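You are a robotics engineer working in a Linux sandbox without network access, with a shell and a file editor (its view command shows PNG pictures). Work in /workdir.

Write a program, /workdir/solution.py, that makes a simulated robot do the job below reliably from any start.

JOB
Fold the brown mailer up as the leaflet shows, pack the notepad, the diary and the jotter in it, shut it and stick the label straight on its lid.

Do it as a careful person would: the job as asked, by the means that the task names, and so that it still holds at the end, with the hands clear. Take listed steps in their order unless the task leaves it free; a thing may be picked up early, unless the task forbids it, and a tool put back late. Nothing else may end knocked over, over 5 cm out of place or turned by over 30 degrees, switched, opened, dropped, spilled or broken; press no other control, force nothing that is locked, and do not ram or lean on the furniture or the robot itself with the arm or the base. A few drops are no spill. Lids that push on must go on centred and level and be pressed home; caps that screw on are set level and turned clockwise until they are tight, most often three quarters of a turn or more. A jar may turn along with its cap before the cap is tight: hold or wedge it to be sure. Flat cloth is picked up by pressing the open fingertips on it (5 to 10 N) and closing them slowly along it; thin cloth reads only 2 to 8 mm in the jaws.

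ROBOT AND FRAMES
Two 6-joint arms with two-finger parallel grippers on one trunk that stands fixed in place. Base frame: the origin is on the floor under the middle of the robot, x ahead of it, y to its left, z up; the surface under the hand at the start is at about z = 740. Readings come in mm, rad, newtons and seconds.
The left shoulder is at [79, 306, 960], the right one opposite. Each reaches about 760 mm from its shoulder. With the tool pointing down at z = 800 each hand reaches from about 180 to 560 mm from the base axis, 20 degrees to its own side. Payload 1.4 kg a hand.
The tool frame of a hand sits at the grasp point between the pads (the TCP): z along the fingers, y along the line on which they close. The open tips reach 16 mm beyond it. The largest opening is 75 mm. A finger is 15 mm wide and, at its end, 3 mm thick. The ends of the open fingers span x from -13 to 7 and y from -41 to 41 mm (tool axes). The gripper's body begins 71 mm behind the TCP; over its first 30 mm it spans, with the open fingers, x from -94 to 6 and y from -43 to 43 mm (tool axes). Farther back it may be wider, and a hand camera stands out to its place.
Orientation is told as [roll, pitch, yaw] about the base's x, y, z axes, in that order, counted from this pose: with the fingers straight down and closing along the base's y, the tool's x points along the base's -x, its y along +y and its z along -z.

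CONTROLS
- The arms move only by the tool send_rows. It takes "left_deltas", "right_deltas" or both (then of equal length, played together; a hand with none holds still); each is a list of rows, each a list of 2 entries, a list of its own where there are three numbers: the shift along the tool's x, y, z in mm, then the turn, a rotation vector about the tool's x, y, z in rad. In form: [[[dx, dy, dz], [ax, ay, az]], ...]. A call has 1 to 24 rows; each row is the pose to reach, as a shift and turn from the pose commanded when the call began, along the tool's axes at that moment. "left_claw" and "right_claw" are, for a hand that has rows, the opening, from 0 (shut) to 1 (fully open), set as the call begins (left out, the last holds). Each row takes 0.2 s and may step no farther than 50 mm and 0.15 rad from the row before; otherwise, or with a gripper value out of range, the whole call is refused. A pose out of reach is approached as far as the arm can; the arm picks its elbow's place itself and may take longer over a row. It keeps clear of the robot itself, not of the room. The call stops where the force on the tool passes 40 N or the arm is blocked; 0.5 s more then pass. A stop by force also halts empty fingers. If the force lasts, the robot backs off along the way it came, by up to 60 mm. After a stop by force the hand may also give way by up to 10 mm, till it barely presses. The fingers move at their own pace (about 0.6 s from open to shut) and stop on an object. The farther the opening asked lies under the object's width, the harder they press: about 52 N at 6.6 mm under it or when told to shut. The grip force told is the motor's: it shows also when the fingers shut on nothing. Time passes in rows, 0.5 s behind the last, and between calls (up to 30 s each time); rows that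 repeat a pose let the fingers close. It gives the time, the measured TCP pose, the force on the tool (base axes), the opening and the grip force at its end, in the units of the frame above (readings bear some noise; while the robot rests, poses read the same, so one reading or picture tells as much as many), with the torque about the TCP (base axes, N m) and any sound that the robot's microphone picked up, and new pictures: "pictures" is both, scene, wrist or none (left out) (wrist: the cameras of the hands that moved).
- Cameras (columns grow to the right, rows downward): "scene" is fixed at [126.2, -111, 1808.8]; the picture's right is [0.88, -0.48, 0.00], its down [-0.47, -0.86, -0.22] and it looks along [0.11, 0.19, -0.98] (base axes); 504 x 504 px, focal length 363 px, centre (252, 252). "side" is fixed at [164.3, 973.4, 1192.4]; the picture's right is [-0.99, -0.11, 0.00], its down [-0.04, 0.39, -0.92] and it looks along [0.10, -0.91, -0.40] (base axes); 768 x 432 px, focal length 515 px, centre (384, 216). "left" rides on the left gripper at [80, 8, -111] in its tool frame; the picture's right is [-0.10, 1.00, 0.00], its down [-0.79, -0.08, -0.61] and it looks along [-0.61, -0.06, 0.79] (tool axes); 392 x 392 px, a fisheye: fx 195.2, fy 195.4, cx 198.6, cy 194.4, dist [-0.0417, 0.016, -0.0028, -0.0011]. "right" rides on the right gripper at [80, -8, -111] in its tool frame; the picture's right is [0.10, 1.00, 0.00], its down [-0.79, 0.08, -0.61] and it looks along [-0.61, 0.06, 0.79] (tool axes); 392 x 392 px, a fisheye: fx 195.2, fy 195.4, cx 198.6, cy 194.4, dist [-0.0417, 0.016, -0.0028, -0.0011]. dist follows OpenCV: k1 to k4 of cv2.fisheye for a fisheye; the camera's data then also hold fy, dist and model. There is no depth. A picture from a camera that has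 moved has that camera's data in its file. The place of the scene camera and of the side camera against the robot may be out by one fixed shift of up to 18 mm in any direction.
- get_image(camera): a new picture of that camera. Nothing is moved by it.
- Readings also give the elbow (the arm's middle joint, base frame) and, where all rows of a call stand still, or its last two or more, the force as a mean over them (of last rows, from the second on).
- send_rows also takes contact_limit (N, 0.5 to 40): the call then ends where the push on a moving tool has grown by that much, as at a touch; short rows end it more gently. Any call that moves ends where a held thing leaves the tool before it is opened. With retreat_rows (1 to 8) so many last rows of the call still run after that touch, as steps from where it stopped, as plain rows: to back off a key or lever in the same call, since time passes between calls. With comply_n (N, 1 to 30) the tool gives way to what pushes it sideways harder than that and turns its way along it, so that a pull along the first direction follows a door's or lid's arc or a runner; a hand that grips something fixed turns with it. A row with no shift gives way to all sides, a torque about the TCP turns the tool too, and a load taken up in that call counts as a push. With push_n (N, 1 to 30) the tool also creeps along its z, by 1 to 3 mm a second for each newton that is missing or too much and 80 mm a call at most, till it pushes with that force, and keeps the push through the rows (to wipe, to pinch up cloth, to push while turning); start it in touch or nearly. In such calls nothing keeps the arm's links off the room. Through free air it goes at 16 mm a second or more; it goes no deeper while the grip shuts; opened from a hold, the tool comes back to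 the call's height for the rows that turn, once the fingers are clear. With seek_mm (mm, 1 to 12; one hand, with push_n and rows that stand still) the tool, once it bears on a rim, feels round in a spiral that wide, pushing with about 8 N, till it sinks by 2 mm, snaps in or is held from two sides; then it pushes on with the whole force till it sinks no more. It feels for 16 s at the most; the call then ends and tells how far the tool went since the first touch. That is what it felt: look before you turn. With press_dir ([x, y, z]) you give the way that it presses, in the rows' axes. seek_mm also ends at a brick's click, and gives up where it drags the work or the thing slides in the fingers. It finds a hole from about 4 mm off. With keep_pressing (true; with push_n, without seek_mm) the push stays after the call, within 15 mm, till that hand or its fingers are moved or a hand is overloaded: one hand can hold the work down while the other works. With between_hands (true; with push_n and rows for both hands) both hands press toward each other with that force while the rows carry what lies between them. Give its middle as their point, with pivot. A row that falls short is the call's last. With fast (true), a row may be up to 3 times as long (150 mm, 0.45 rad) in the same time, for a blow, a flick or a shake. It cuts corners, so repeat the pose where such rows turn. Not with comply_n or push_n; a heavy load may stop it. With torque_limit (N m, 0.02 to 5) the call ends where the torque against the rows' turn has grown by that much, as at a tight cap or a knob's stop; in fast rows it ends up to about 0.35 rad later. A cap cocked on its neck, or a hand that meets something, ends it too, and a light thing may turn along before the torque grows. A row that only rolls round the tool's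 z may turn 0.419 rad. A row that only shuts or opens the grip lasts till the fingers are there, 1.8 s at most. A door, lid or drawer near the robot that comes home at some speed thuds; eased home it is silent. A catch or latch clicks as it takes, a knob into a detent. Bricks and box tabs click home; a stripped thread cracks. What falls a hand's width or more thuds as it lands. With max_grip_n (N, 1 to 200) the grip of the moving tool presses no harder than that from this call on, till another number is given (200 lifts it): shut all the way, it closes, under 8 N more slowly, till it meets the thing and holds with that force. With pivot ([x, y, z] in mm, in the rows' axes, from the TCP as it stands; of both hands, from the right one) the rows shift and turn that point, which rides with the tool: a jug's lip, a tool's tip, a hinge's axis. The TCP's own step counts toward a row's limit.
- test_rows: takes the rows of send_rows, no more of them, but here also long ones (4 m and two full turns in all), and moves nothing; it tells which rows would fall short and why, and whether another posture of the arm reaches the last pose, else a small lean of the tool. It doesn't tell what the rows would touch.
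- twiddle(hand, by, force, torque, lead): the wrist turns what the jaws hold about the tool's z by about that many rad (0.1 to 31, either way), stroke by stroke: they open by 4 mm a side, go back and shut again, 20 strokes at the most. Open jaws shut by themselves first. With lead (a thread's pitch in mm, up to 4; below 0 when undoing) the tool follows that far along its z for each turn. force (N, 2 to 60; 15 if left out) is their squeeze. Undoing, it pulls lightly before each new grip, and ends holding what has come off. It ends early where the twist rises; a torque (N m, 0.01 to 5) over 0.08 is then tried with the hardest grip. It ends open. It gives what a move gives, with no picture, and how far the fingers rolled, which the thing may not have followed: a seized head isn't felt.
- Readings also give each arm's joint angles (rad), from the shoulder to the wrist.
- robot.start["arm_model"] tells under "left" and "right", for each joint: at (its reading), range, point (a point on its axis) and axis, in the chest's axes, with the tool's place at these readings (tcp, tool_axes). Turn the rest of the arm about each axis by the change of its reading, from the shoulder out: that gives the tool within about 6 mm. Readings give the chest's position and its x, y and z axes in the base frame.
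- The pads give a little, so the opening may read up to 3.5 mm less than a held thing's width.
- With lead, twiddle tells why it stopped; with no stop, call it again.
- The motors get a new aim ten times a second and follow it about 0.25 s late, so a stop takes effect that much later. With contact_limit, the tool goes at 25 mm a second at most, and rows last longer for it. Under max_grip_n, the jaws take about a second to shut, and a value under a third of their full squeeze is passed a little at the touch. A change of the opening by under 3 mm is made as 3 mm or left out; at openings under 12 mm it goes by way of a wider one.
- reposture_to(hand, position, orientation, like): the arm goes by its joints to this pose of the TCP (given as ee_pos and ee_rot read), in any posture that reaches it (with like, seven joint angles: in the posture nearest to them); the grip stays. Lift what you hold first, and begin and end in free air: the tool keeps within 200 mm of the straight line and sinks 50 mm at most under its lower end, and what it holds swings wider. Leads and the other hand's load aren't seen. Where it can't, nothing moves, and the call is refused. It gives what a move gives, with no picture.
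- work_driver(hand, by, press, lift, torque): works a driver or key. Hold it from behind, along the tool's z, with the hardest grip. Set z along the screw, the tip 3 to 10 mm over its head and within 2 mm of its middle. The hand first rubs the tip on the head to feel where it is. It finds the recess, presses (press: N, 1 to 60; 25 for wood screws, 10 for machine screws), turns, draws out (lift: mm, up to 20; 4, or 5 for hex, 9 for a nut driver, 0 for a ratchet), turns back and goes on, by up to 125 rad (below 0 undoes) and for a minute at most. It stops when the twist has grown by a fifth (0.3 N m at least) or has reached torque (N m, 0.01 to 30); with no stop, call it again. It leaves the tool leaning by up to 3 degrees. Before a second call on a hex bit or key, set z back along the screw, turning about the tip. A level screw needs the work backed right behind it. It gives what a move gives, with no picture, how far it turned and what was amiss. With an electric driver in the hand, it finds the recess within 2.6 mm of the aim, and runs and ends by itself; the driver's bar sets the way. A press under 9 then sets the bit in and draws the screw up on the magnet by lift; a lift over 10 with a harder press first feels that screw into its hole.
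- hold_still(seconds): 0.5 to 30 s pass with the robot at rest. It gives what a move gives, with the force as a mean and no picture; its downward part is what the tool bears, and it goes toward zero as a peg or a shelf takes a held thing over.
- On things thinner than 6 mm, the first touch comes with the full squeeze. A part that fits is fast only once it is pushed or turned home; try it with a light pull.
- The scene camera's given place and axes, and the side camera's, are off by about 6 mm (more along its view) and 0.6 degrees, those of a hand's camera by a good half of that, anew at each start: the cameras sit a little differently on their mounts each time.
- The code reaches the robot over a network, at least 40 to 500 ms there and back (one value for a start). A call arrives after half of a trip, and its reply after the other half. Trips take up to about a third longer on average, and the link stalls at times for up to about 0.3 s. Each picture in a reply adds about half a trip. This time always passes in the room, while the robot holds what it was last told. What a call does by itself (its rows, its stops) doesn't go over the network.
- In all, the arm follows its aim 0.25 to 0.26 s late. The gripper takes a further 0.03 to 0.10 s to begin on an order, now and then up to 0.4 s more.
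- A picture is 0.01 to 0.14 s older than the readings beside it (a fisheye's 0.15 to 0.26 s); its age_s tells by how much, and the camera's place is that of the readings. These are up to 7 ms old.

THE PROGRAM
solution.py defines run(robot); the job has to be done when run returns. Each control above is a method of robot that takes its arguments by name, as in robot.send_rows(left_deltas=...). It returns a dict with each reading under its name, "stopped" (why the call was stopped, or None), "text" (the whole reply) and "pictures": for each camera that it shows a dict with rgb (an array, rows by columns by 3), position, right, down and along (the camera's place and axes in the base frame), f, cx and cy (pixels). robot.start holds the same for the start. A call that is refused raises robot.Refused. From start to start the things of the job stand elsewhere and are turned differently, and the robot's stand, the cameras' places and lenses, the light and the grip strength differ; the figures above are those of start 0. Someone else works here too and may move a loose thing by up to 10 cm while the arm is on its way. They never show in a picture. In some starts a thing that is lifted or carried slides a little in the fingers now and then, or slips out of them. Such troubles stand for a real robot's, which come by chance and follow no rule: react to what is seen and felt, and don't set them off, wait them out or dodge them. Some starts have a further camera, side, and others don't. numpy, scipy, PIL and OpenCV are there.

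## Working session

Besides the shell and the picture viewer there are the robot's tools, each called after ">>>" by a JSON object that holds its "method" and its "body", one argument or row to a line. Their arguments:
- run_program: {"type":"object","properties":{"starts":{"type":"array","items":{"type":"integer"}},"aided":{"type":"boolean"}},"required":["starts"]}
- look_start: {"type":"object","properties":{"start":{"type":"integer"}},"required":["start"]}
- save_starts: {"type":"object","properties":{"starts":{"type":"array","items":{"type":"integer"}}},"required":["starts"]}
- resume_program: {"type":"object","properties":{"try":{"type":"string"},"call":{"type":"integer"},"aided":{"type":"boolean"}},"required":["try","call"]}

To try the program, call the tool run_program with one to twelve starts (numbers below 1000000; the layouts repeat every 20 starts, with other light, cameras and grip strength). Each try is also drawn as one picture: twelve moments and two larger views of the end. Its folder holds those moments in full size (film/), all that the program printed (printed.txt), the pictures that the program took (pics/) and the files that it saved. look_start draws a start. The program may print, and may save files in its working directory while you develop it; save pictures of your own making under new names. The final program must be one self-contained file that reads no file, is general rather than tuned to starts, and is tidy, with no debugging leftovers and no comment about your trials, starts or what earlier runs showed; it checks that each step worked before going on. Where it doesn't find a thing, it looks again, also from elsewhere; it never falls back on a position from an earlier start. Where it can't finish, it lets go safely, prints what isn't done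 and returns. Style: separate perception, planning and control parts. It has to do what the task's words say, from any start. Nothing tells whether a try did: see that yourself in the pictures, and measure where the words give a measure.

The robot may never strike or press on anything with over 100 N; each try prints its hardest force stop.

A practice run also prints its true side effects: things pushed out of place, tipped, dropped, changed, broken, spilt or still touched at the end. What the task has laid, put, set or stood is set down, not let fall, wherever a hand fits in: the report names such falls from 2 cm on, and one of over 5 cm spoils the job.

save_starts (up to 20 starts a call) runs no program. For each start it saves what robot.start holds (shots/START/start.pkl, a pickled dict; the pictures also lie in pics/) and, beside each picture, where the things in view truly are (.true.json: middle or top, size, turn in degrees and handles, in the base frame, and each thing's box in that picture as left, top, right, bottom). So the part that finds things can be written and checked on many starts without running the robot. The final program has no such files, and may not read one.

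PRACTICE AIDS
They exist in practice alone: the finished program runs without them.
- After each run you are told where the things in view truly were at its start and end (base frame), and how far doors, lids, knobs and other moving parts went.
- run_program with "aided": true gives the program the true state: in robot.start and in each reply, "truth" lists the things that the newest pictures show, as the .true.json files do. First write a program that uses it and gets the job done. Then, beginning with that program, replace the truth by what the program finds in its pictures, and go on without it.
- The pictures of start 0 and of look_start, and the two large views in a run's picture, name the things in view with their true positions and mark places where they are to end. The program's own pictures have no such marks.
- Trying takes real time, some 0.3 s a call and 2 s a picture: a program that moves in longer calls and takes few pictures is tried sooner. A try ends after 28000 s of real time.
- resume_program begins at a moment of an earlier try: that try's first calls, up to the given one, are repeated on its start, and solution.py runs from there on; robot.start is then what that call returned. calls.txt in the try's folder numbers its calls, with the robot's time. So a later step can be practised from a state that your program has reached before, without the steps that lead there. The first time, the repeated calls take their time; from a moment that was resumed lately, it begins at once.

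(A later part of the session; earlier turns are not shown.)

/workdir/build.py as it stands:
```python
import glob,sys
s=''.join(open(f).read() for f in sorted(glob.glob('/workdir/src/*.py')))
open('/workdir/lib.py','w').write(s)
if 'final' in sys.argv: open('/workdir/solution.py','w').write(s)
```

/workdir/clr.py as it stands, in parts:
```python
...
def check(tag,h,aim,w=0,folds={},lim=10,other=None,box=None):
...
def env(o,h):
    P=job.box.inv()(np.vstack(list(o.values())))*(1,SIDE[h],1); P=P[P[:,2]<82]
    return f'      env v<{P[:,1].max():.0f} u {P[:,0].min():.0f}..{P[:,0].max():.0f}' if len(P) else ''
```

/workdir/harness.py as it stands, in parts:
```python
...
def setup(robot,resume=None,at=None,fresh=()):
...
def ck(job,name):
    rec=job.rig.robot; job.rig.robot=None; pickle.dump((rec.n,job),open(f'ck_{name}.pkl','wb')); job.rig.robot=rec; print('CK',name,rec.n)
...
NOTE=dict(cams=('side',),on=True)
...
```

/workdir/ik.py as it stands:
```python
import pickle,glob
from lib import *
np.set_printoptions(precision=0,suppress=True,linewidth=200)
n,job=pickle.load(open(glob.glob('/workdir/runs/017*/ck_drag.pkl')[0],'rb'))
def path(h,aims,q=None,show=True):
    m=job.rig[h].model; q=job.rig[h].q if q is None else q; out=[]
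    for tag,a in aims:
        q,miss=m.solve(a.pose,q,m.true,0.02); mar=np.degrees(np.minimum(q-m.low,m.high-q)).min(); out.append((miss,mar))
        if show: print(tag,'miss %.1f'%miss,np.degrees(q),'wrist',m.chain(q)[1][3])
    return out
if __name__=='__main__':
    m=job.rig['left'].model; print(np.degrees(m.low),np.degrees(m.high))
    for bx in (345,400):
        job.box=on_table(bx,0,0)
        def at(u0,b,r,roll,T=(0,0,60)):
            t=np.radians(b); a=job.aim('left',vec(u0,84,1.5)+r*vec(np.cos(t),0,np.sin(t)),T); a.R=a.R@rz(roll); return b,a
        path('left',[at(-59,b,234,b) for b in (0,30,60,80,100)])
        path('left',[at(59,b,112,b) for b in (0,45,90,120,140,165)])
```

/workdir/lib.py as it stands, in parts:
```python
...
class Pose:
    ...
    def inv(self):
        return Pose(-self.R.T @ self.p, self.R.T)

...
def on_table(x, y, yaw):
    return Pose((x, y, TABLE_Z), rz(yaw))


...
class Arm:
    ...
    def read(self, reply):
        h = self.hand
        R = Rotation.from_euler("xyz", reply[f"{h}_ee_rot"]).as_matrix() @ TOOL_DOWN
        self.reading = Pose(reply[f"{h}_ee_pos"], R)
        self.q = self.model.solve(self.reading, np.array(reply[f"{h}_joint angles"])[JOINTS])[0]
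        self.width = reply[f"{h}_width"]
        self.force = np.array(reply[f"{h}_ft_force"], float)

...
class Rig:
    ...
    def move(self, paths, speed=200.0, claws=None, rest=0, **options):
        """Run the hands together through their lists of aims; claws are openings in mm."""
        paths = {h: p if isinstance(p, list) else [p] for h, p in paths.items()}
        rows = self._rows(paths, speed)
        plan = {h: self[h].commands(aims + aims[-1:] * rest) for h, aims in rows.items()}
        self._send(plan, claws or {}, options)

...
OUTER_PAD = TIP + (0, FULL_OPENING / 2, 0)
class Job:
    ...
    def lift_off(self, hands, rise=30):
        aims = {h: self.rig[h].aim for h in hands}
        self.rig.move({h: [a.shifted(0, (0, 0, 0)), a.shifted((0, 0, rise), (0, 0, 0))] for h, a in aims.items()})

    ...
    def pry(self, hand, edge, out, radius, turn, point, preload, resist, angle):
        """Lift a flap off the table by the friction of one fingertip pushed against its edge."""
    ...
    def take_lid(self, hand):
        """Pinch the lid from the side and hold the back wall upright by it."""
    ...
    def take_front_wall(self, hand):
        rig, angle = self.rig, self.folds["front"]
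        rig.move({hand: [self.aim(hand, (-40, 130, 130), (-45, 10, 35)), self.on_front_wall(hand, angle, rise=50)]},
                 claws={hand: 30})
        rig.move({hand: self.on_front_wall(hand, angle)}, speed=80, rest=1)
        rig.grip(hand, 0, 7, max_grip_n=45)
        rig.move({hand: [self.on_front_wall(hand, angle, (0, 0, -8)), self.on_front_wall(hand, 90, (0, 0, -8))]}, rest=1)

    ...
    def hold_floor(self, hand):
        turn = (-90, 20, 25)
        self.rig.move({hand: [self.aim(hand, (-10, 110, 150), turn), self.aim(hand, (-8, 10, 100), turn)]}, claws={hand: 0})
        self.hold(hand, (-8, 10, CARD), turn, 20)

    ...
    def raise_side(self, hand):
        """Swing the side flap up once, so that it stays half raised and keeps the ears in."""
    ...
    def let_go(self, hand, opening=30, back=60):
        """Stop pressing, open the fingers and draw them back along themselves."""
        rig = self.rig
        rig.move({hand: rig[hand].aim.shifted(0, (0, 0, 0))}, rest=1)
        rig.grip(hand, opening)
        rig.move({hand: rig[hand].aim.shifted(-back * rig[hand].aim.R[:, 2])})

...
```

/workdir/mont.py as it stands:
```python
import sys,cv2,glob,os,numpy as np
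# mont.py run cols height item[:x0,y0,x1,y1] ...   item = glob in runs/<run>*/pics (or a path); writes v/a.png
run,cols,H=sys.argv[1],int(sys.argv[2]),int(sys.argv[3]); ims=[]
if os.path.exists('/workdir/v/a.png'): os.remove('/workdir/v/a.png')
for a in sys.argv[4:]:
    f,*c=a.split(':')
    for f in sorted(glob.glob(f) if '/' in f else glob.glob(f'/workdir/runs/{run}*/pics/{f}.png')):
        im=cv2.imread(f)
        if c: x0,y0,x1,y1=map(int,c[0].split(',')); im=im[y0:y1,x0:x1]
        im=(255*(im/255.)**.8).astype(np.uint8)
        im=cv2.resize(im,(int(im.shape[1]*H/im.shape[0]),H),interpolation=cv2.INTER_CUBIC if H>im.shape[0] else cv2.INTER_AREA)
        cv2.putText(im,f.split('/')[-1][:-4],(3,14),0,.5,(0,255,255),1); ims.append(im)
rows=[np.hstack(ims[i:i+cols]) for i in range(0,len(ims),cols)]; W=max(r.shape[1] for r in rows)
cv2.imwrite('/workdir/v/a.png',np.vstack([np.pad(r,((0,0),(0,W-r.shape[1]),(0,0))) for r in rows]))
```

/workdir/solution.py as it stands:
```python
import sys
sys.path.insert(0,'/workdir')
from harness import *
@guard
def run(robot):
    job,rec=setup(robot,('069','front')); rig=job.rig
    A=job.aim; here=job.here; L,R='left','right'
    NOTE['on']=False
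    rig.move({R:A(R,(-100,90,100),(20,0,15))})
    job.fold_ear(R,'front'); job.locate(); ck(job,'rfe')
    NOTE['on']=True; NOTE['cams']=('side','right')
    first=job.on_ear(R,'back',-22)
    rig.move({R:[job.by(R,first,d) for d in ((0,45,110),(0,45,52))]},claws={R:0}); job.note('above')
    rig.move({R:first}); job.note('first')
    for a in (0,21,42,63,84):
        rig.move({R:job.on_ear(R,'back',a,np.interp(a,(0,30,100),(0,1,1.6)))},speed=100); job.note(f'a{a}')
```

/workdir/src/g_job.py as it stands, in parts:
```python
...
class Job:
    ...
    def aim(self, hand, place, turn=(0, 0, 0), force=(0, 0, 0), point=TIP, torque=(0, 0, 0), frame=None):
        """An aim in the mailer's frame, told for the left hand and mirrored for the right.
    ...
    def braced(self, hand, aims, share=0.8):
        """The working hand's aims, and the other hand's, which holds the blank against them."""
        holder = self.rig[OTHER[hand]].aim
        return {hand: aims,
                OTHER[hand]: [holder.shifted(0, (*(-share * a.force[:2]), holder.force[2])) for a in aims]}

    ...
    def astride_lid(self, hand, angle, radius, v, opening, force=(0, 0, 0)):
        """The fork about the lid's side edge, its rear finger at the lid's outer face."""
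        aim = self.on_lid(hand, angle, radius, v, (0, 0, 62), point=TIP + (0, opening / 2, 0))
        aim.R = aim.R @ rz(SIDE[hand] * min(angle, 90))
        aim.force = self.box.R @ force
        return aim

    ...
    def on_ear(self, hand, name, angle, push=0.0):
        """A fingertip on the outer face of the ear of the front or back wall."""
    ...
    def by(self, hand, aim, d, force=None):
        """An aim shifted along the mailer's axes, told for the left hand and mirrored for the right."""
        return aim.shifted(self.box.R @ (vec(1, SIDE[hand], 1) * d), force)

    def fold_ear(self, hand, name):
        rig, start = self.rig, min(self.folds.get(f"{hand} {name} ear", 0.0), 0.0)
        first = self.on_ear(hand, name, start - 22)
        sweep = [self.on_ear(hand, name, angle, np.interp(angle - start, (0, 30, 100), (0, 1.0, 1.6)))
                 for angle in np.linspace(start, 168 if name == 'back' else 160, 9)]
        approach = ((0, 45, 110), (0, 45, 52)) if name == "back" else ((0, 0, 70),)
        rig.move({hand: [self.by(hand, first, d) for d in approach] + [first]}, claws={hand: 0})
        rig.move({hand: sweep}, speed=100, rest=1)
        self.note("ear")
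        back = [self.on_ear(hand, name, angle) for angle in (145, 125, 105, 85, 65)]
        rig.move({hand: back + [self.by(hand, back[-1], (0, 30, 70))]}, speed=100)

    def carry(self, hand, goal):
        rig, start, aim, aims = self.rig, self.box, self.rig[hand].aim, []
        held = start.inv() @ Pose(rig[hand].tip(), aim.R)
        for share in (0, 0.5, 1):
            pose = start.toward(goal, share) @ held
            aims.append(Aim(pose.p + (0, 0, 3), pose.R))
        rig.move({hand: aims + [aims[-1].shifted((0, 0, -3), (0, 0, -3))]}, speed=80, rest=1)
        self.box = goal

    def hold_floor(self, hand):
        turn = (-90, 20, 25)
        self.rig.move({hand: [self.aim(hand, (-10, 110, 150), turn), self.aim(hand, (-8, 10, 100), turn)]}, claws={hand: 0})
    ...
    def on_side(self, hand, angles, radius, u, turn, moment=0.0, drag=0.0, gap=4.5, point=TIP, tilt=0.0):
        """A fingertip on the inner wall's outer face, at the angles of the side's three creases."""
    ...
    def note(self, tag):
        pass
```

>>> {"method": "resume_program", "body": {
  "try": "runs/069_start15",
  "call": 101,
  "aided": true
}}

```text
start 15: the program ran to its end; ended at 191 s after 27 calls; force stops 0; side effects: order box is still touched; order box right back ear is still touched; picture: runs/070_start15/film.png
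truly, at the start (base frame, mm): brown mailer middle [322.0, -11.0, 741.0], turned -82.0 degrees; notepad middle [342.0, 322.0, 748.0], turned -13.0 degrees; brown mailer inside top [326.0, -10.0, 743.0], turned -82.0 degrees; diary middle [472.0, 390.0, 748.0], turned 6.0 degrees; jotter middle [472.0, 270.0, 748.0], turned -127.0 degrees; label middle [506.0, -268.0, 815.0], turned -88.0 degrees; brown mailer front wall middle [235.0, -23.0, 741.0], turned to 0.0 degrees (shut 90.0, open 0.0); brown mailer left inner wall middle [295.0, 189.0, 741.0], turned to 0.0 degrees (shut 90.0, open 0.0); brown mailer right front ear middle [254.0, -153.0, 741.0], turned to -0.0 degrees (shut 90.0, open 0.0); brown mailer right outer wall middle [341.0, -147.0, 741.0], turned to 0.0 degrees (shut 90.0, open 0.0); brown mailer left wall top middle [299.0, 157.0, 741.0], turned to 0.0 degrees (shut 90.0, open 0.0); brown mailer left back ear middle [390.0, 131.0, 741.0], turned to 0.0 degrees (shut 90.0, open 0.0); brown mailer left front ear middle [219.0, 107.0, 741.0], turned to -0.0 degrees (shut 90.0, open 0.0); brown mailer back wall middle [410.0, 1.0, 741.0], turned to -0.0 degrees (shut 90.0, open 0.0); brown mailer left outer wall middle [304.0, 125.0, 741.0], turned to 0.0 degrees (shut 90.0, open 0.0); brown mailer right wall top middle [345.0, -179.0, 741.0], turned to 0.0 degrees (shut 90.0, open 0.0)
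truly, at the end (base frame, mm): brown mailer middle [385.0, 72.0, 741.0], turned -83.0 degrees; notepad middle [336.0, 334.0, 748.0], turned -6.0 degrees; brown mailer inside top [389.0, 72.0, 743.0], turned -83.0 degrees; diary middle [472.0, 390.0, 748.0], turned 6.0 degrees; jotter middle [480.0, 284.0, 748.0], turned -135.0 degrees; label middle [506.0, -268.0, 815.0], turned -88.0 degrees; brown mailer right back ear middle [444.0, -28.0, 778.0], turned to 87.3 degrees (shut 90.0, open 0.0); brown mailer right outer wall middle [401.0, -65.0, 742.0], turned to 0.1 degrees (shut 90.0, open 0.0); brown mailer right front ear middle [361.0, -37.0, 773.0], turned to 89.1 degrees (shut 90.0, open 0.0); brown mailer left outer wall middle [369.0, 208.0, 742.0], turned to 0.1 degrees (shut 90.0, open 0.0); brown mailer right wall top middle [405.0, -97.0, 742.0], turned to -0.3 degrees (shut 90.0, open 0.0); brown mailer left back ear middle [440.0, 210.0, 767.0], turned to 0.2 degrees (shut 90.0, open 0.0); brown mailer back wall middle [456.0, 80.0, 768.0], turned to 65.6 degrees (shut 90.0, open 0.0); brown mailer right lid wing middle [506.0, -33.0, 848.0], turned to 0.2 degrees (shut 90.0, open 0.0); brown mailer front wall middle [323.0, 64.0, 770.0], turned to 81.6 degrees (shut 90.0, open 0.0); brown mailer right inner wall middle [409.0, -128.0, 742.0], turned to 0.3 degrees (shut 90.0, open 0.0)
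truly, parts that move: brown mailer front wall turns from 90 (shut) to 0 (open) degrees: 0 at the start, 0 to 161.6 on the way, 81.6 at the end; brown mailer left inner wall turns from 90 (shut) to 0 (open) degrees: 0 at the start, -0.1 to 0 on the way, -0.1 at the end; brown mailer right front ear turns from 90 (shut) to 0 (open) degrees: -0 at the start, -78.9 to 171.4 on the way, 89.1 at the end; brown mailer right outer wall turns from 90 (shut) to 0 (open) degrees: 0 at the start, 0 to 0.2 on the way, 0.1 at the end; brown mailer left wall top turns from 90 (shut) to 0 (open) degrees: 0 at the start, -0.1 to 0 on the way, -0 at the end; brown mailer left back ear turns from 90 (shut) to 0 (open) degrees: 0 at the start, 0 to 0.2 on the way, 0.2 at the end; brown mailer left front ear turns from 90 (shut) to 0 (open) degrees: -0 at the start, -78.9 to -0 on the way, -40.2 at the end; brown mailer back wall turns from 90 (shut) to 0 (open) degrees: -0 at the start, -0 to 65.8 on the way, 65.6 at the end
```

```bash
cd /workdir && cat runs/070*/log.txt; python3 mont.py 070 4 340 'p*above_side:300,120,640,430' 'p*first_side:300,120,640,430' 'p*a0_side:300,120,640,430' 'p*a21_side:300,120,640,430' 'p*above_right' 'p*first_right' 'p*a0_right' 'p*a21_right'
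```

```text
resumed at 101 off 0.2
  TRUE[107] loc [385.7  71.3   0.6] ypr [ 6.8 -0.  -0.1] back=59 front=82 Lfe=-40 Rfe=89 | ~Lw=13
CK rfe 107
 [108] above l [19.6 58.2  3.4] e[-2.5  3.5 -2.7] r1 F[ 0.1 -0.9 19. ] w0 | r [  90.8 -184.9   65.7] e[-1.2 -1.  -3.4] r1 F[ 0.6 -0.1  0.2] w0
  TRUE[110] above [385.7  71.4   0.3] ypr [ 6.8 -0.   0.1] back=59 front=82 Lfe=-40 | ~Lw=13 Rfe=89 Ro=1
 [111] first l [19.4 58.8  3.4] e[-2.6  4.1 -2.8] r1 F[ 0.2  0.4 19. ] w0 | r [  97.3 -141.7   20.6] e[ 5.3 -2.8  3.5] r1 F[ 1.5 -0.2  2.2] w0
  TRUE[113] first [385.3  71.8   0.6] ypr [ 6.8  0.1 -0. ] back=55 front=82 Rbe=4 | ~Lfe=-40 Lw=13 Rfe=89
 [114] a0 l [19.4 58.7  3.4] e[-2.7  4.  -2.8] r1 F[ 0.3  1.8 18.8] w0 | r [  82.5 -144.6   18.7] e[ 2.6 -0.6 -5.8] r1 F[12.  -0.2 -3.5] w0
  TRUE[116] a0 [385.3  71.7   0.7] ypr [6.8 0.1 0. ] back=64 front=82 Rbe=10 | ~Lfe=-40 Lw=13 Rfe=89
 [117] a21 l [19.3 58.9  3.4] e[-2.7  4.1 -2.8] r1 F[ 0.3  0.9 20.2] w0 | r [  66.3 -142.8   27.6] e[-0.6  0.4 -4.7] r0 F[ 9.2 -1.  -4.2] w0
  TRUE[119] a21 [385.3  71.8   0.7] ypr [6.8 0.1 0. ] back=66 front=82 Rbe=26 | ~Lfe=-40 Lw=13 Rfe=89
 [120] a42 l [19.4 58.7  3.4] e[-2.6  4.  -2.7] r1 F[ 0.8  0.  19.3] w0 | r [  54.4 -134.5   36.6] e[-0.7  2.3 -3. ] r0 F[ 7.5 -0.4 -3. ] w0
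  TRUE[122] a42 [385.3  71.8   0.6] ypr [ 6.8  0.1 -0. ] back=66 front=82 Rbe=45 Rfe=89 | ~Lfe=-40 Lw=13
 [123] a63 l [19.1 58.9  3.3] e[-2.9  4.1 -2.9] r1 F[ 1.  -1.2 18.9] w0 | r [  44.9 -122.8   43.8] e[-1.4  2.8 -1. ] r1 F[ 7.7 -0.  -3.8] w0
  TRUE[125] a63 [385.3  71.8   0.7] ypr [ 6.7  0.  -0. ] back=66 front=82 Rbe=67 Rfe=89 | ~Lfe=-40 Lw=13
 [126] a84 l [19.5 58.7  3.4] e[-2.6  4.  -2.8] r1 F[-0.1 -0.7 19.3] w0 | r [  39.7 -107.9   47.3] e[-2.2  3.5 -0.2] r1 F[ 5.3  0.3 -2.3] w0
  TRUE[128] a84 [385.3  71.8   0.7] ypr [ 6.8  0.  -0. ] back=66 front=82 Rbe=87 Rfe=89 | ~Lfe=-40 Lw=13
```

View /workdir/v/a.png

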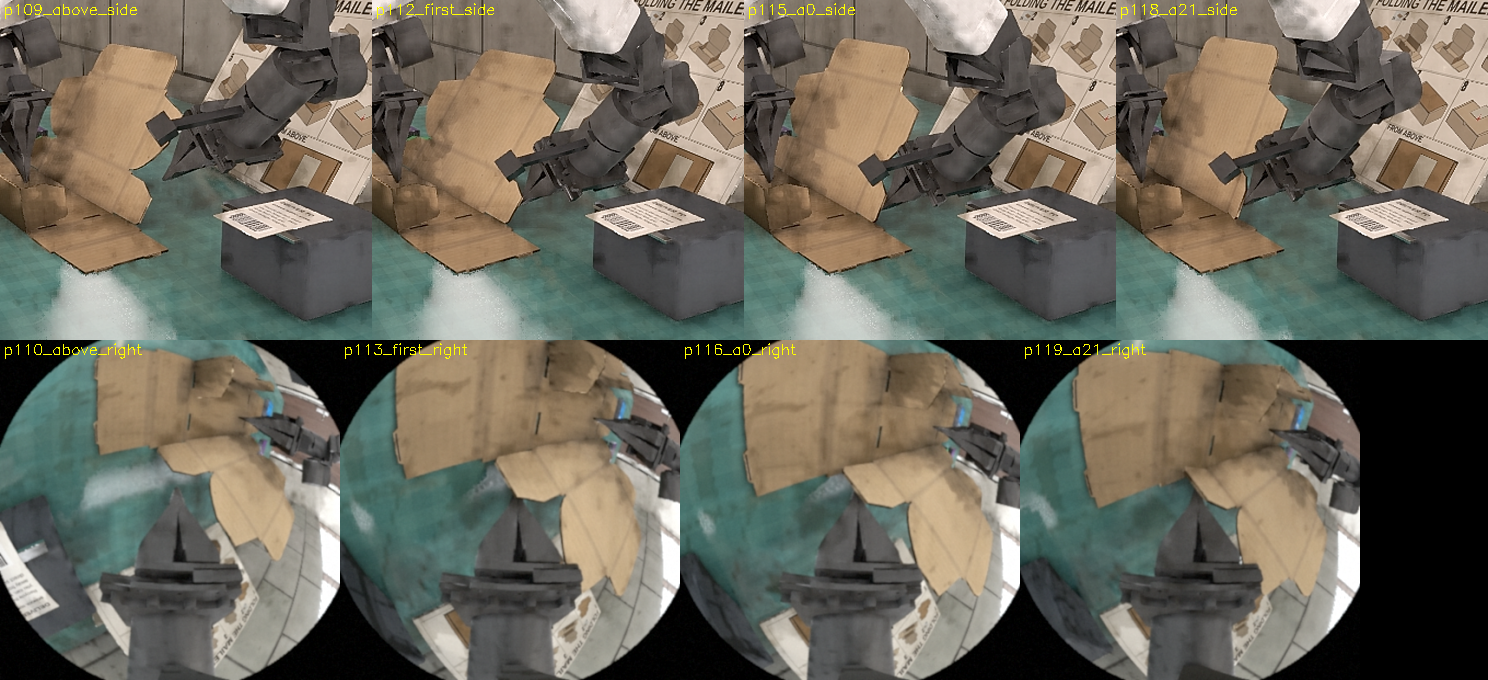

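```bash
cd /workdir && python3 - <<'E'
import re
s=open('src/g_job.py').read()
old=s[s.index("    def fold_ear(self"):s.index("    def carry(self")]
new='''    def fold_ear(self, hand, name):
        rig, start = self.rig, min(self.folds.get(f"{hand} {name} ear", 0.0), 0.0)
        if name == "back":
            first = self.aim(hand, (75 + 58 * np.cos(np.radians(self.folds["back"])), 142, 20), (0, 0, 45))
            approach = ((0, 45, 110), (0, 42, 40))
        else:
            first, approach = self.on_ear(hand, name, start - 22), ((0, 0, 70),)
        sweep = [self.on_ear(hand, name, angle, np.interp(angle - start, (0, 30, 100), (0, 1.0, 1.6)))
                 for angle in np.linspace(start, 168 if name == 'back' else 160, 9)]
        rig.move({hand: [self.by(hand, first, d) for d in approach]}, claws={hand: 0})
        rig.move({hand: [first] + sweep}, speed=100, rest=1)
        self.note("ear")
        back = [self.on_ear(hand, name, angle) for angle in (145, 125, 105, 85, 65)]
        rig.move({hand: back + [self.by(hand, back[-1], (0, 30, 70))]}, speed=100)

    def nudge_front_wall(self, hand):
        turn = (0, 0, 25)
        self.rig.move({hand: [self.aim(hand, (-85, 90, 110), turn), self.aim(hand, (-85, 60, 45), turn)]}, claws={hand: 0})
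        self.rig.move({hand: [self.aim(hand, (-70, 60, 45), turn), self.aim(hand, (-67, 60, 45), turn, (3, 0, 0))]},
                      speed=50, rest=1)
        self.rig.move({hand: [self.aim(hand, (-85, 60, 45), turn), self.aim(hand, (-85, 90, 110), turn)]})

'''
s=s.replace(old,new)
open('src/g_job.py','w').write(s)
E
python3 build.py; cat > t26.py <<'E'
from clr import *
L,R='left','right'
job.box=on_table(385,72,7)
F={'front':89,'back':92,'left wing':3,'left front ear':89,'right front ear':89,'left back ear':89,'right back ear':89}
hold=job.astride_lid(L,90,108,80,3)
o=check('L',L,hold,3,F,lim=0)
for v,z in ((248,60),(248,10),(215,10)):
    a=job.aim(R,(25,v,z),(0,8,45)); p=check(f'under {v}',R,a,0,F,other=o); print(env(p,R))
for ang,u,turn in (((20,0,0),15,(0,8,45)),((45,0,0),5,(0,12,45)),((65,0,0),-5,(0,20,42)),((88,0,0),-15,(0,28,35)),((90,25,12),-15,(0,30,25)),((90,50,14),-15,(0,30,15)),((90,75,16),-15,(0,30,5)),((90,90,25),-15,(0,30,0)),((90,90,50),-15,(0,30,-10)),((90,90,80),-15,(0,30,-20))):
    f=dict(F); f.update({'right outer':ang[0],'right top':ang[1],'right inner':ang[2]})
    a=job.on_side(R,ang,24,u,turn); check(f'{ang} {job.box.inv()(a.place)}',R,a,0,f,other=o)
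E
python3 t26.py
```

```text
L l  J5:26 f-/lid:-1
under 248 r  J5:44 
      env v<292 u 17..64
under 248 r  J5:44 
      env v<357 u -91..112
under 215 r  J5:44 
      env v<324 u -91..112
(20, 0, 0) [  15. -193.   28.] r  J5:44 f+/Ri:0 f-/Ri:-1
(45, 0, 0) [   5. -174.   61.] r  J5:45 f+/Ri:-1 f-/Ri:1
(65, 0, 0) [  -5. -150.   80.] r  J5:52 f+/Ri:0 f-/Ri:7
(88, 0, 0) [ -15. -116.   90.] r  J3:48 f+/Ri:4
(90, 25, 12) [-15. -94.  88.] r  J3:52 f+/Ri:9
(90, 50, 14) [-15. -83.  79.] r  J3:59 
(90, 75, 16) [-15. -77.  65.] r  J3:66 
(90, 90, 25) [-15. -78.  54.] r  J4:66 f-/Ri:10
(90, 90, 50) [-15. -82.  44.] r  J4:57 f-/Ri:7
(90, 90, 80) [-15. -93.  37.] r  J4:47 f+/Ri:9 f-/Rfe:9 f-/Rt:6 f-/Ri:3 OTHER:58
```

```bash
cd /workdir && cat > solution.py <<'E'
import sys
sys.path.insert(0,'/workdir')
from harness import *
@guard
def run(robot):
    job,rec=setup(robot,('070','rfe')); rig=job.rig
    A=job.aim; here=job.here; L,R='left','right'
    NOTE['on']=True; NOTE['cams']=('side',)
    job.fold_ear(R,'back'); job.locate(); ck(job,'rears')
    rig.move({R:A(R,(0,235,60),(0,5,15),point=OUTER_PAD)},claws={R:75})
    print(job.pry(R,(0,228.5,0),(0,1,0),120,(0,5,15),OUTER_PAD,7,1.7,60)); job.note('pried')
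    job.lift_off([R],40); job.locate(); ck(job,'pried')
E
ls runs/070*/ck_*
```

```text
runs/070_start15/ck_rfe.pkl
```

>>> {"method": "resume_program", "body": {
  "try": "runs/070_start15",
  "call": 107,
  "aided": true
}}

```text
start 15: the program ran to its end; ended at 209 s after 17 calls; force stops 0; side effects: order box is still touched; picture: runs/071_start15/film.png
truly, at the start (base frame, mm): brown mailer middle [322.0, -11.0, 741.0], turned -82.0 degrees; notepad middle [342.0, 322.0, 748.0], turned -13.0 degrees; brown mailer inside top [326.0, -10.0, 743.0], turned -82.0 degrees; diary middle [472.0, 390.0, 748.0], turned 6.0 degrees; jotter middle [472.0, 270.0, 748.0], turned -127.0 degrees; label middle [506.0, -268.0, 815.0], turned -88.0 degrees; brown mailer front wall middle [235.0, -23.0, 741.0], turned to 0.0 degrees (shut 90.0, open 0.0); brown mailer left inner wall middle [295.0, 189.0, 741.0], turned to 0.0 degrees (shut 90.0, open 0.0); brown mailer right front ear middle [254.0, -153.0, 741.0], turned to -0.0 degrees (shut 90.0, open 0.0); brown mailer right outer wall middle [341.0, -147.0, 741.0], turned to 0.0 degrees (shut 90.0, open 0.0); brown mailer left wall top middle [299.0, 157.0, 741.0], turned to 0.0 degrees (shut 90.0, open 0.0); brown mailer left back ear middle [390.0, 131.0, 741.0], turned to 0.0 degrees (shut 90.0, open 0.0); brown mailer left front ear middle [219.0, 107.0, 741.0], turned to -0.0 degrees (shut 90.0, open 0.0); brown mailer back wall middle [410.0, 1.0, 741.0], turned to -0.0 degrees (shut 90.0, open 0.0); brown mailer left outer wall middle [304.0, 125.0, 741.0], turned to 0.0 degrees (shut 90.0, open 0.0); brown mailer right wall top middle [345.0, -179.0, 741.0], turned to 0.0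 degrees (shut 90.0, open 0.0)
truly, at the end (base frame, mm): brown mailer middle [386.0, 71.0, 741.0], turned -83.0 degrees; notepad middle [336.0, 334.0, 748.0], turned -6.0 degrees; brown mailer inside top [390.0, 72.0, 743.0], turned -83.0 degrees; diary middle [472.0, 390.0, 748.0], turned 6.0 degrees; jotter middle [480.0, 284.0, 748.0], turned -135.0 degrees; label middle [506.0, -268.0, 815.0], turned -88.0 degrees; brown mailer left outer wall middle [369.0, 208.0, 742.0], turned to 0.1 degrees (shut 90.0, open 0.0); brown mailer left back ear middle [445.0, 210.0, 764.0], turned to 0.2 degrees (shut 90.0, open 0.0); brown mailer back wall middle [462.0, 80.0, 765.0], turned to 52.7 degrees (shut 90.0, open 0.0); brown mailer front wall middle [323.0, 64.0, 770.0], turned to 81.6 degrees (shut 90.0, open 0.0); brown mailer left wall top middle [366.0, 240.0, 742.0], turned to -0.1 degrees (shut 90.0, open 0.0); brown mailer left front ear middle [292.0, 186.0, 766.0], turned to -40.1 degrees (shut 90.0, open 0.0); brown mailer left inner wall middle [362.0, 271.0, 742.0], turned to -0.1 degrees (shut 90.0, open 0.0); brown mailer left lid wing middle [497.0, 203.0, 837.0], turned to 12.6 degrees (shut 90.0, open 0.0); brown mailer lid middle [514.0, 86.0, 833.0], turned to 0.1 degrees (shut 90.0, open 0.0); brown mailer right front ear middle [361.0, -38.0, 773.0], turned to 89.1 degrees (shut 90.0, open 0.0)
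truly, parts that move: brown mailer front wall turns from 90 (shut) to 0 (open) degrees: 0 at the start, 0 to 88.6 on the way, 81.6 at the end; brown mailer left inner wall turns from 90 (shut) to 0 (open) degrees: 0 at the start, -0.1 to 0 on the way, -0.1 at the end; brown mailer right front ear turns from 90 (shut) to 0 (open) degrees: -0 at the start, -40.2 to 171.4 on the way, 89.1 at the end; brown mailer right outer wall turns from 90 (shut) to 0 (open) degrees: 0 at the start, 0 to 6.7 on the way, -0 at the end; brown mailer left wall top turns from 90 (shut) to 0 (open) degrees: 0 at the start, -0.1 to 0 on the way, -0.1 at the end; brown mailer left back ear turns from 90 (shut) to 0 (open) degrees: 0 at the start, 0 to 0.2 on the way, 0.2 at the end; brown mailer left front ear turns from 90 (shut) to 0 (open) degrees: -0 at the start, -40.2 to -0 on the way, -40.1 at the end; brown mailer back wall turns from 90 (shut) to 0 (open) degrees: -0 at the start, -0 to 58.8 on the way, 52.7 at the end
```

```bash
cd /workdir && cat runs/071*/log.txt
```

```text
resumed at 107 off 0.0
 [109] ear l [19.6 58.3  3.4] e[-2.5  3.6 -2.7] r1 F[ 0.5  0.2 19.3] w0 | r [ 68.7 -67.4  37.2] e[5.8 0.7 2.4] r1 F[-2.8 -3.3  1.3] w0
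  TRUE[110] ear [385.7  71.2   0.6] ypr [6.8 0.  0.1] back=53 front=82 Rbe=158 Rfe=89 | ~Lfe=-40 Lw=13
  TRUE[113] loc [385.7  71.3   0.6] ypr [ 6.8 -0.1  0. ] back=53 front=82 Lfe=-40 Rbe=83 | ~Lw=13 Rfe=89
CK rears 113
False
 [120] pried l [19.6 57.6  3.4] e[-2.5  2.9 -2.7] r1 F[ 0.7  0.9 20.4] w0 | r [  -1.  -199.3  100.4] e[-0.2  1.7  0.6] r0 F[ 2.9  1.7 -2.1] w75
  TRUE[121] pried [385.7  71.2   0.6] ypr [ 6.8 -0.2  0.1] back=53 front=82 Lfe=-40 Rbe=83 Rfe=89 Ri=-2 Rt=7 | ~Lw=13
  TRUE[124] loc [385.8  71.2   0.5] ypr [ 6.8 -0.   0.1] back=53 front=82 Lfe=-40 Lw=13 Rfe=89 | ~Rbe=83 Ri=-2 Rt=7
CK pried 124
```

```bash
cd /workdir
cat > solution.py <<'E'
import sys
sys.path.insert(0,'/workdir')
from harness import *
@guard
def run(robot):
    job,rec=setup(robot,('071','rears')); rig=job.rig
    A=job.aim; here=job.here; L,R='left','right'
    NOTE['on']=True; NOTE['cams']=('side',)
    job.lift_off([L],90); rig.move({R:A(R,(0,220,150),(0,10,40))})
    job.take_front_wall(L); job.locate(); ck(job,'pinch')
    job.raise_side(R); job.locate(); ck(job,'flap')
    NOTE['on']=False
    job.let_go(L); rig.move({L:A(L,(-30,180,170),(-45,10,40))})
    job.hold_floor(R); job.locate(); ck(job,'floor')
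    job.take_lid(L); job.lift_off([R],120); job.locate(); ck(job,'lid')
E
```

```text
(no output)
```

>>> {"method": "resume_program", "body": {
  "try": "runs/071_start15",
  "call": 113,
  "aided": true
}}

```text
start 15: the program ran to its end; ended at 249 s after 38 calls; force stops 0; side effects: order box lid is still touched; order box left dust is still touched; picture: runs/072_start15/film.png
truly, at the start (base frame, mm): brown mailer middle [322.0, -11.0, 741.0], turned -82.0 degrees; notepad middle [342.0, 322.0, 748.0], turned -13.0 degrees; brown mailer inside top [326.0, -10.0, 743.0], turned -82.0 degrees; diary middle [472.0, 390.0, 748.0], turned 6.0 degrees; jotter middle [472.0, 270.0, 748.0], turned -127.0 degrees; label middle [506.0, -268.0, 815.0], turned -88.0 degrees; brown mailer front wall middle [235.0, -23.0, 741.0], turned to 0.0 degrees (shut 90.0, open 0.0); brown mailer left inner wall middle [295.0, 189.0, 741.0], turned to 0.0 degrees (shut 90.0, open 0.0); brown mailer right front ear middle [254.0, -153.0, 741.0], turned to -0.0 degrees (shut 90.0, open 0.0); brown mailer right outer wall middle [341.0, -147.0, 741.0], turned to 0.0 degrees (shut 90.0, open 0.0); brown mailer left wall top middle [299.0, 157.0, 741.0], turned to 0.0 degrees (shut 90.0, open 0.0); brown mailer left back ear middle [390.0, 131.0, 741.0], turned to 0.0 degrees (shut 90.0, open 0.0); brown mailer left front ear middle [219.0, 107.0, 741.0], turned to -0.0 degrees (shut 90.0, open 0.0); brown mailer back wall middle [410.0, 1.0, 741.0], turned to -0.0 degrees (shut 90.0, open 0.0); brown mailer left outer wall middle [304.0, 125.0, 741.0], turned to 0.0 degrees (shut 90.0, open 0.0); brown mailer right wall top middle [345.0, -179.0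, 741.0], turned to 0.0 degrees (shut 90.0, open 0.0)
truly, at the end (base frame, mm): brown mailer middle [364.0, 81.0, 742.0], turned -83.0 degrees; notepad middle [326.0, 339.0, 748.0], turned -10.0 degrees; brown mailer inside top [368.0, 82.0, 743.0], turned -83.0 degrees; diary middle [472.0, 390.0, 748.0], turned 6.0 degrees; jotter middle [480.0, 284.0, 748.0], turned -135.0 degrees; label middle [506.0, -268.0, 815.0], turned -88.0 degrees; brown mailer left lid wing middle [408.0, 206.0, 858.0], turned to 3.0 degrees (shut 90.0, open 0.0); brown mailer lid middle [424.0, 88.0, 857.0], turned to -0.6 degrees (shut 90.0, open 0.0); brown mailer tuck flap middle [425.0, 89.0, 940.0], turned to 0.0 degrees (shut 90.0, open 0.0); brown mailer left back ear middle [408.0, 218.0, 769.0], turned to -2.3 degrees (shut 90.0, open 0.0); brown mailer front wall middle [303.0, 74.0, 770.0], turned to 84.9 degrees (shut 90.0, open 0.0); brown mailer right lid wing middle [438.0, -29.0, 858.0], turned to 0.2 degrees (shut 90.0, open 0.0); brown mailer back wall middle [423.0, 88.0, 771.0], turned to 89.8 degrees (shut 90.0, open 0.0); brown mailer left outer wall middle [347.0, 218.0, 743.0], turned to 2.4 degrees (shut 90.0, open 0.0); brown mailer right front ear middle [342.0, -28.0, 772.0], turned to 88.9 degrees (shut 90.0, open 0.0); brown mailer right back ear middle [410.0, -21.0, 769.0], turned to 85.3 degrees (shut 90.0, open 0.0)
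truly, parts that move: brown mailer front wall turns from 90 (shut) to 0 (open) degrees: 0 at the start, 0 to 90.1 on the way, 84.9 at the end; brown mailer left inner wall turns from 90 (shut) to 0 (open) degrees: 0 at the start, -0.1 to 5.1 on the way, 1.4 at the end; brown mailer right front ear turns from 90 (shut) to 0 (open) degrees: -0 at the start, -0 to 89.1 on the way, 88.9 at the end; brown mailer right outer wall turns from 90 (shut) to 0 (open) degrees: 0 at the start, 0 to 82.2 on the way, 38.2 at the end; brown mailer left wall top turns from 90 (shut) to 0 (open) degrees: 0 at the start, -0.1 to 5.9 on the way, 1.3 at the end; brown mailer left back ear turns from 90 (shut) to 0 (open) degrees: 0 at the start, -2.6 to 0.2 on the way, -2.3 at the end; brown mailer left front ear turns from 90 (shut) to 0 (open) degrees: -0 at the start, -40.2 to -0 on the way, -36 at the end; brown mailer back wall turns from 90 (shut) to 0 (open) degrees: -0 at the start, -0 to 92.3 on the way, 89.8 at the end
```

```bash
cd /workdir && cat runs/072*/log.txt; python3 mont.py 072 4 340 'p*_side:200,60,640,430'
```

```text
resumed at 113 off 0.0
  TRUE[121] loc [378.7  69.5   0.5] ypr [ 6.3 -0.1  0.1] back=53 front=90 Lfe=-36 Rfe=89 | ~Lw=13 Rbe=83 Ro=1
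CK pinch 121
 [123] lifted l [-59.   39.3 107.1] e[-0.   0.8  1.1] r0 F[ 0.5 -0.1 -2.7] w2 | r [ -31.9 -244.4   46.7] e[-1.9  0.6 -1.3] r0 F[0.  0.3 1.6] w0
  TRUE[124] lifted [359.4  70.   39.7] ypr [ 6.2 38.2  0.1] back=53 front=52 Lfe=-36 Rbe=82 Rfe=89 | ~Lw=13
 [127] under l [-60.4  44.8  29.9] e[-1.4  6.3 -1.1] r1 F[ 0.2  3.4 21.3] w2 | r [ -22.8 -200.2   46.9] e[ 5.2 -4.  -0.2] r1 F[-1.7 -2.5  0.1] w0
  TRUE[128] under [372.3  75.    0.5] ypr [ 6.9 -0.1  0. ] back=53 front=90 Lfe=-36 Lo=2 Lt=6 Rbe=82 Rfe=89 Ri=12 Ro=17 Rt=12 | ~Lw=13
 [129] raised l [-60.5  43.9  30.3] e[-1.5  5.4 -0.8] r1 F[ 0.8  3.6 19.7] w2 | r [ -19.3 -107.8  103.2] e[-4.3  8.3  2.9] r2 F[ 0.  -2.4 -2.5] w0
  TRUE[130] raised [372.3  74.9   0.6] ypr [ 6.9 -0.  -0.1] back=53 front=90 Lfe=-36 Lo=2 Lt=6 Rbe=84 Rfe=89 Ri=6 Ro=82 Rt=7 | ~Lw=13
  TRUE[133] loc [372.3  74.7   0.6] ypr [ 6.9 -0.1 -0.1] back=53 front=90 Lfe=-36 Li=5 Lo=2 Lt=6 Rfe=89 Ri=1 Rt=1 | ~Lw=13 Rbe=84 Ro=40
CK flap 133
  TRUE[143] loc [369.2  78.8   0.5] ypr [ 5.8 -0.   0.1] back=53 front=85 Lfe=-36 Lo=2 Rbe=82 Rfe=89 Ri=1 Ro=39 Rt=1 | ~Li=5 Lt=6 Lw=13
CK floor 143
  TRUE[151] loc [364.   81.2   0.7] ypr [7.  0.1 0. ] back=90 front=85 Lbe=-2 Lo=2 Lw=3 Rbe=85 Rfe=89 | ~Lfe=-36 Li=5 Lt=6 Ri=1 Ro=39 Rt=1
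CK lid 151
```

View /workdir/v/a.png

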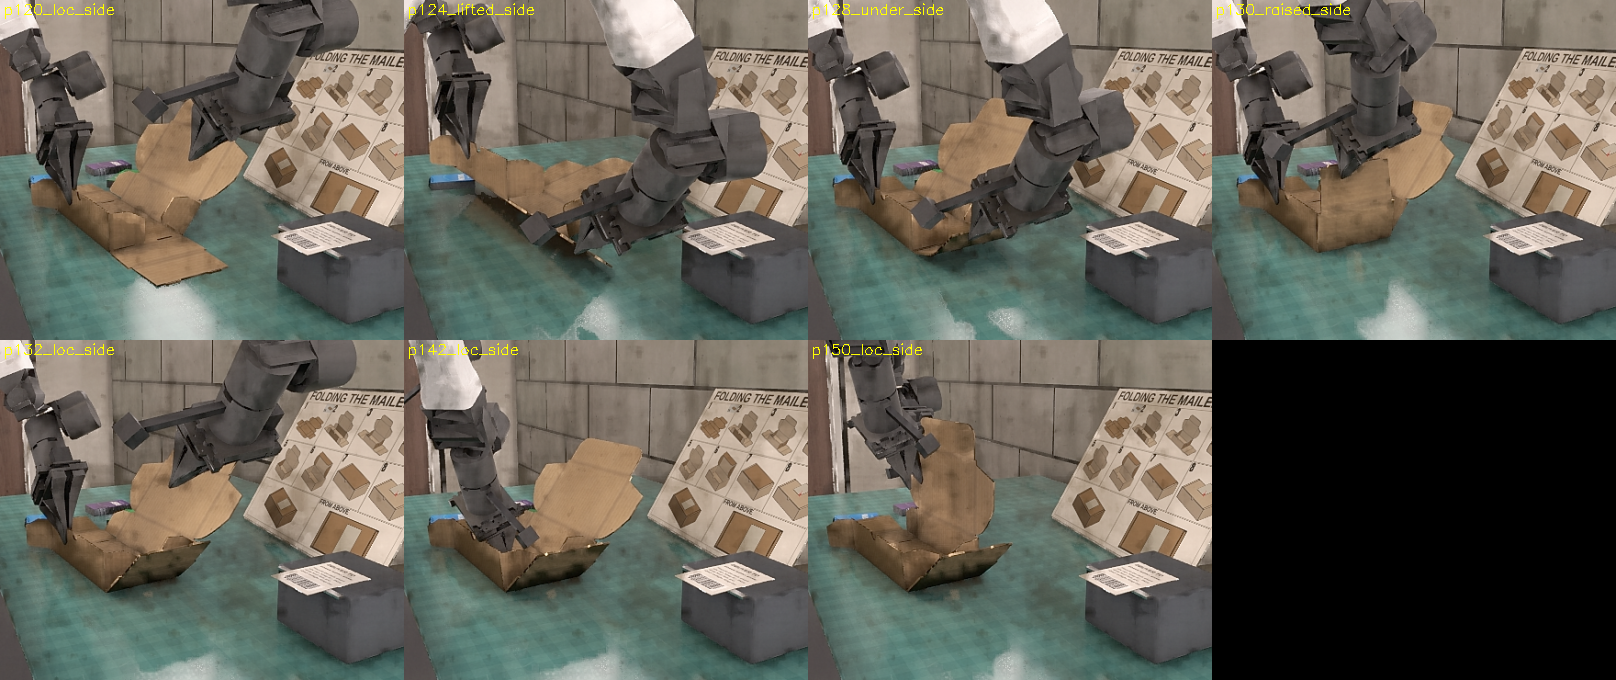

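```bash
cd /workdir && sed -i 's/        turn = (0, 0, 25)\n        self.rig.move/XX/' src/g_job.py && python3 - <<'E'
s=open('src/g_job.py').read()
s=s.replace('''    def nudge_front_wall(self, hand):
        turn = (0, 0, 25)''','''    def nudge_front_wall(self, hand):
        turn = (40, 5, 20)''')
open('src/g_job.py','w').write(s)
E
python3 build.py; cat > solution.py <<'E'
import sys
sys.path.insert(0,'/workdir')
from harness import *
@guard
def run(robot):
    job,rec=setup(robot,('072','lid')); rig=job.rig
    A=job.aim; here=job.here; L,R='left','right'
    NOTE['on']=True; NOTE['cams']=('side',)
    job.nudge_front_wall(R); job.note('nudged')
    on=lambda ang,r,turn,M=0,drag=0,gap=4.5: job.on_side(R,ang,r,-15,turn,M,drag,gap)
    rig.move({R:[A(R,(-25,200,150),(0,10,40)),A(R,(-15,235,85),(0,10,45)),on((39,0,0),34,(0,10,45),gap=20)]})
    rig.move(job.braced(R,[on((39,0,0),34,(0,10,45)),on((65,0,0),30,(0,20,42),180),on((88,3,3),24,(0,28,35),300)]),speed=80,rest=1); job.note('up')
    for ang,turn,M,d in (((90,25,12),(0,30,25),240,.3),((90,50,14),(0,30,15),260,.3),((90,75,16),(0,30,5),280,.3),((90,90,25),(0,30,0),280,.3),((90,90,50),(0,30,-10),280,.3)):
        rig.move(job.braced(R,[on(ang,24,turn,M,d)]),speed=50,rest=1); job.note('roll')
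E
```

```text
(no output)
```

>>> {"method": "resume_program", "body": {
  "try": "runs/072_start15",
  "call": 151,
  "aided": true
}}

```text
start 15: the program ran to its end; ended at 271 s after 17 calls; force stops 0; side effects: order box lid is still touched; order box left dust is still touched; order box right inner is still touched; picture: runs/073_start15/film.png
truly, at the start (base frame, mm): brown mailer middle [322.0, -11.0, 741.0], turned -82.0 degrees; notepad middle [342.0, 322.0, 748.0], turned -13.0 degrees; brown mailer inside top [326.0, -10.0, 743.0], turned -82.0 degrees; diary middle [472.0, 390.0, 748.0], turned 6.0 degrees; jotter middle [472.0, 270.0, 748.0], turned -127.0 degrees; label middle [506.0, -268.0, 815.0], turned -88.0 degrees; brown mailer front wall middle [235.0, -23.0, 741.0], turned to 0.0 degrees (shut 90.0, open 0.0); brown mailer left inner wall middle [295.0, 189.0, 741.0], turned to 0.0 degrees (shut 90.0, open 0.0); brown mailer right front ear middle [254.0, -153.0, 741.0], turned to -0.0 degrees (shut 90.0, open 0.0); brown mailer right outer wall middle [341.0, -147.0, 741.0], turned to 0.0 degrees (shut 90.0, open 0.0); brown mailer left wall top middle [299.0, 157.0, 741.0], turned to 0.0 degrees (shut 90.0, open 0.0); brown mailer left back ear middle [390.0, 131.0, 741.0], turned to 0.0 degrees (shut 90.0, open 0.0); brown mailer left front ear middle [219.0, 107.0, 741.0], turned to -0.0 degrees (shut 90.0, open 0.0); brown mailer back wall middle [410.0, 1.0, 741.0], turned to -0.0 degrees (shut 90.0, open 0.0); brown mailer left outer wall middle [304.0, 125.0, 741.0], turned to 0.0 degrees (shut 90.0, open 0.0); brown mailer right wall top middle [345.0, -179.0, 741.0], turned to 0.0 degrees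 (shut 90.0, open 0.0)
truly, at the end (base frame, mm): brown mailer middle [362.0, 81.0, 742.0], turned -84.0 degrees; notepad middle [326.0, 339.0, 748.0], turned -10.0 degrees; brown mailer inside top [366.0, 82.0, 743.0], turned -84.0 degrees; diary middle [472.0, 390.0, 748.0], turned 6.0 degrees; jotter middle [480.0, 284.0, 748.0], turned -135.0 degrees; label middle [506.0, -268.0, 815.0], turned -88.0 degrees; brown mailer right front ear middle [340.0, -27.0, 770.0], turned to 89.5 degrees (shut 90.0, open 0.0); brown mailer left lid wing middle [414.0, 206.0, 858.0], turned to 4.0 degrees (shut 90.0, open 0.0); brown mailer right inner wall middle [372.0, -14.0, 774.0], turned to 92.7 degrees (shut 90.0, open 0.0); brown mailer right outer wall middle [373.0, -27.0, 771.0], turned to 88.9 degrees (shut 90.0, open 0.0); brown mailer right wall top middle [373.0, -24.0, 801.0], turned to 74.8 degrees (shut 90.0, open 0.0); brown mailer right back ear middle [410.0, -20.0, 773.0], turned to 89.3 degrees (shut 90.0, open 0.0); brown mailer front wall middle [303.0, 75.0, 770.0], turned to 88.9 degrees (shut 90.0, open 0.0); brown mailer lid middle [428.0, 88.0, 856.0], turned to 8.2 degrees (shut 90.0, open 0.0); brown mailer left back ear middle [411.0, 218.0, 769.0], turned to -1.6 degrees (shut 90.0, open 0.0); brown mailer tuck flap middle [427.0, 88.0, 939.0], turned to 0.0 degrees (shut 90.0, open 0.0)
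truly, parts that move: brown mailer front wall turns from 90 (shut) to 0 (open) degrees: 0 at the start, 0 to 92.3 on the way, 88.9 at the end; brown mailer left inner wall turns from 90 (shut) to 0 (open) degrees: 0 at the start, -0.1 to 5.1 on the way, 1.4 at the end; brown mailer right front ear turns from 90 (shut) to 0 (open) degrees: -0 at the start, -0 to 90.4 on the way, 89.5 at the end; brown mailer right outer wall turns from 90 (shut) to 0 (open) degrees: 0 at the start, 0 to 90.5 on the way, 88.9 at the end; brown mailer left wall top turns from 90 (shut) to 0 (open) degrees: 0 at the start, -0.1 to 5.9 on the way, 1.3 at the end; brown mailer left back ear turns from 90 (shut) to 0 (open) degrees: 0 at the start, -2.6 to 0.2 on the way, -1.6 at the end; brown mailer left front ear turns from 90 (shut) to 0 (open) degrees: -0 at the start, -40.2 to -0 on the way, -36 at the end; brown mailer back wall turns from 90 (shut) to 0 (open) degrees: -0 at the start, -0 to 92.3 on the way, 89.7 at the end
```

```bash
cd /workdir && cat runs/073*/log.txt; python3 mont.py 073 4 340 'p*_side:200,60,560,400'
```

```text
resumed at 151 off 0.1
 [154] nudged l [ 62.7  80.6 106.4] e[-4.3  5.  -3.1] r3 F[ 0.9  0.7 23.5] w2 | r [-85.1 -88.5 109.2] e[-0.1  1.5 -0.8] r0 F[-0.6  0.8 -2.4] w0
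  TRUE[155] nudged [363.   81.3   0.9] ypr [6.6 0.2 0. ] back=90 front=89 Lbe=-2 Lo=2 Lw=3 Rfe=89 Ri=1 Rt=1 | ~Lfe=-36 Li=5 Lt=6 Rbe=85 Ro=38
 [157] up l [ 72.6  79.4 107.5] e[ 5.7  3.8 -2. ] r1 F[ 0.6  2.4 20.2] w2 | r [ -16.9 -104.4   95.4] e[-1.9  8.5  4.6] r2 F[ 3.5 -0.  -1.4] w0
  TRUE[158] up [362.6  81.    1. ] ypr [ 6.3  0.4 -0.1] Lbe=-2 Lw=4 lid=9 Rbe=90 Rfe=90 Ri=4 Ro=90 Rt=5 | ~back=82 front=89 Lfe=-36 Li=5 Lo=3 Lt=6
 [159] roll l [ 72.5  78.7 107.8] e[ 5.6  3.1 -1.7] r1 F[-1.3  4.2 20. ] w2 | r [-20.9 -76.8  91.4] e[-5.9 17.6  3.7] r4 F[-3.1 -5.2  2.6] w0
  TRUE[160] roll [362.1  81.3   0.6] ypr [ 5.9  0.1 -0. ] front=89 Lbe=-2 Lw=4 lid=10 Rbe=90 Rfe=90 Ri=12 Ro=90 Rt=35 | ~back=81 Lfe=-36 Li=5 Lo=3 Lt=6
 [161] roll l [ 72.4  78.8 107.8] e[ 5.5  3.2 -1.7] r1 F[-0.9  3.  20.5] w2 | r [-21.1 -67.2  76.5] e[-6.1 16.1 -2.1] r3 F[-2.2 -4.8  1.4] w0
  TRUE[162] roll [362.1  81.2   0.5] ypr [ 5.9 -0.  -0.1] front=89 Lbe=-2 Lw=4 lid=9 Rbe=91 Rfe=90 Ri=17 Ro=90 Rt=54 | ~back=81 Lfe=-36 Li=5 Lo=3 Lt=6
 [163] roll l [ 72.3  79.2 107.6] e[ 5.3  3.6 -1.9] r1 F[-2.1  0.3 21.3] w2 | r [-20.  -66.4  55. ] e[ -5.   11.1 -10.5] r2 F[-1.8 -3.3  2.4] w0
  TRUE[164] roll [362.2  81.3   0.5] ypr [ 6.  -0.1 -0. ] front=89 Lbe=-2 Lw=4 lid=9 Rbe=92 Rfe=90 Ri=34 Ro=90 Rt=70 | ~back=82 Lfe=-36 Li=5 Lo=3 Lt=6
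 [165] roll l [ 72.8  81.  107.6] e[ 5.8  5.4 -1.9] r1 F[-0.1  0.2 20.4] w2 | r [-24.9 -81.2  34.7] e[ -9.9  -3.5 -18.8] r3 F[-1.9 -1.6  2. ] w0
  TRUE[166] roll [362.2  81.3   0.5] ypr [ 5.9 -0.1 -0. ] front=89 Lbe=-2 Lw=4 lid=8 Rbe=89 Rfe=89 Ri=68 Ro=88 Rt=76 | ~back=82 Lfe=-36 Li=5 Lo=3 Lt=6
 [167] roll l [ 72.9  81.8 107.2] e[ 5.9  6.2 -2.3] r1 F[ 0.2 -2.  21.7] w2 | r [-25.7 -94.2  26.5] e[-10.7 -11.8 -17.6] r4 F[-1.3 -1.1  2.2] w0
  TRUE[168] roll [362.   81.2   0.6] ypr [6.  0.1 0. ] front=89 Lbe=-2 Lw=4 lid=8 Rbe=89 Rfe=90 Ri=92 Ro=89 Rt=75 | ~back=82 Lfe=-36 Li=5 Lo=3 Lt=6
```

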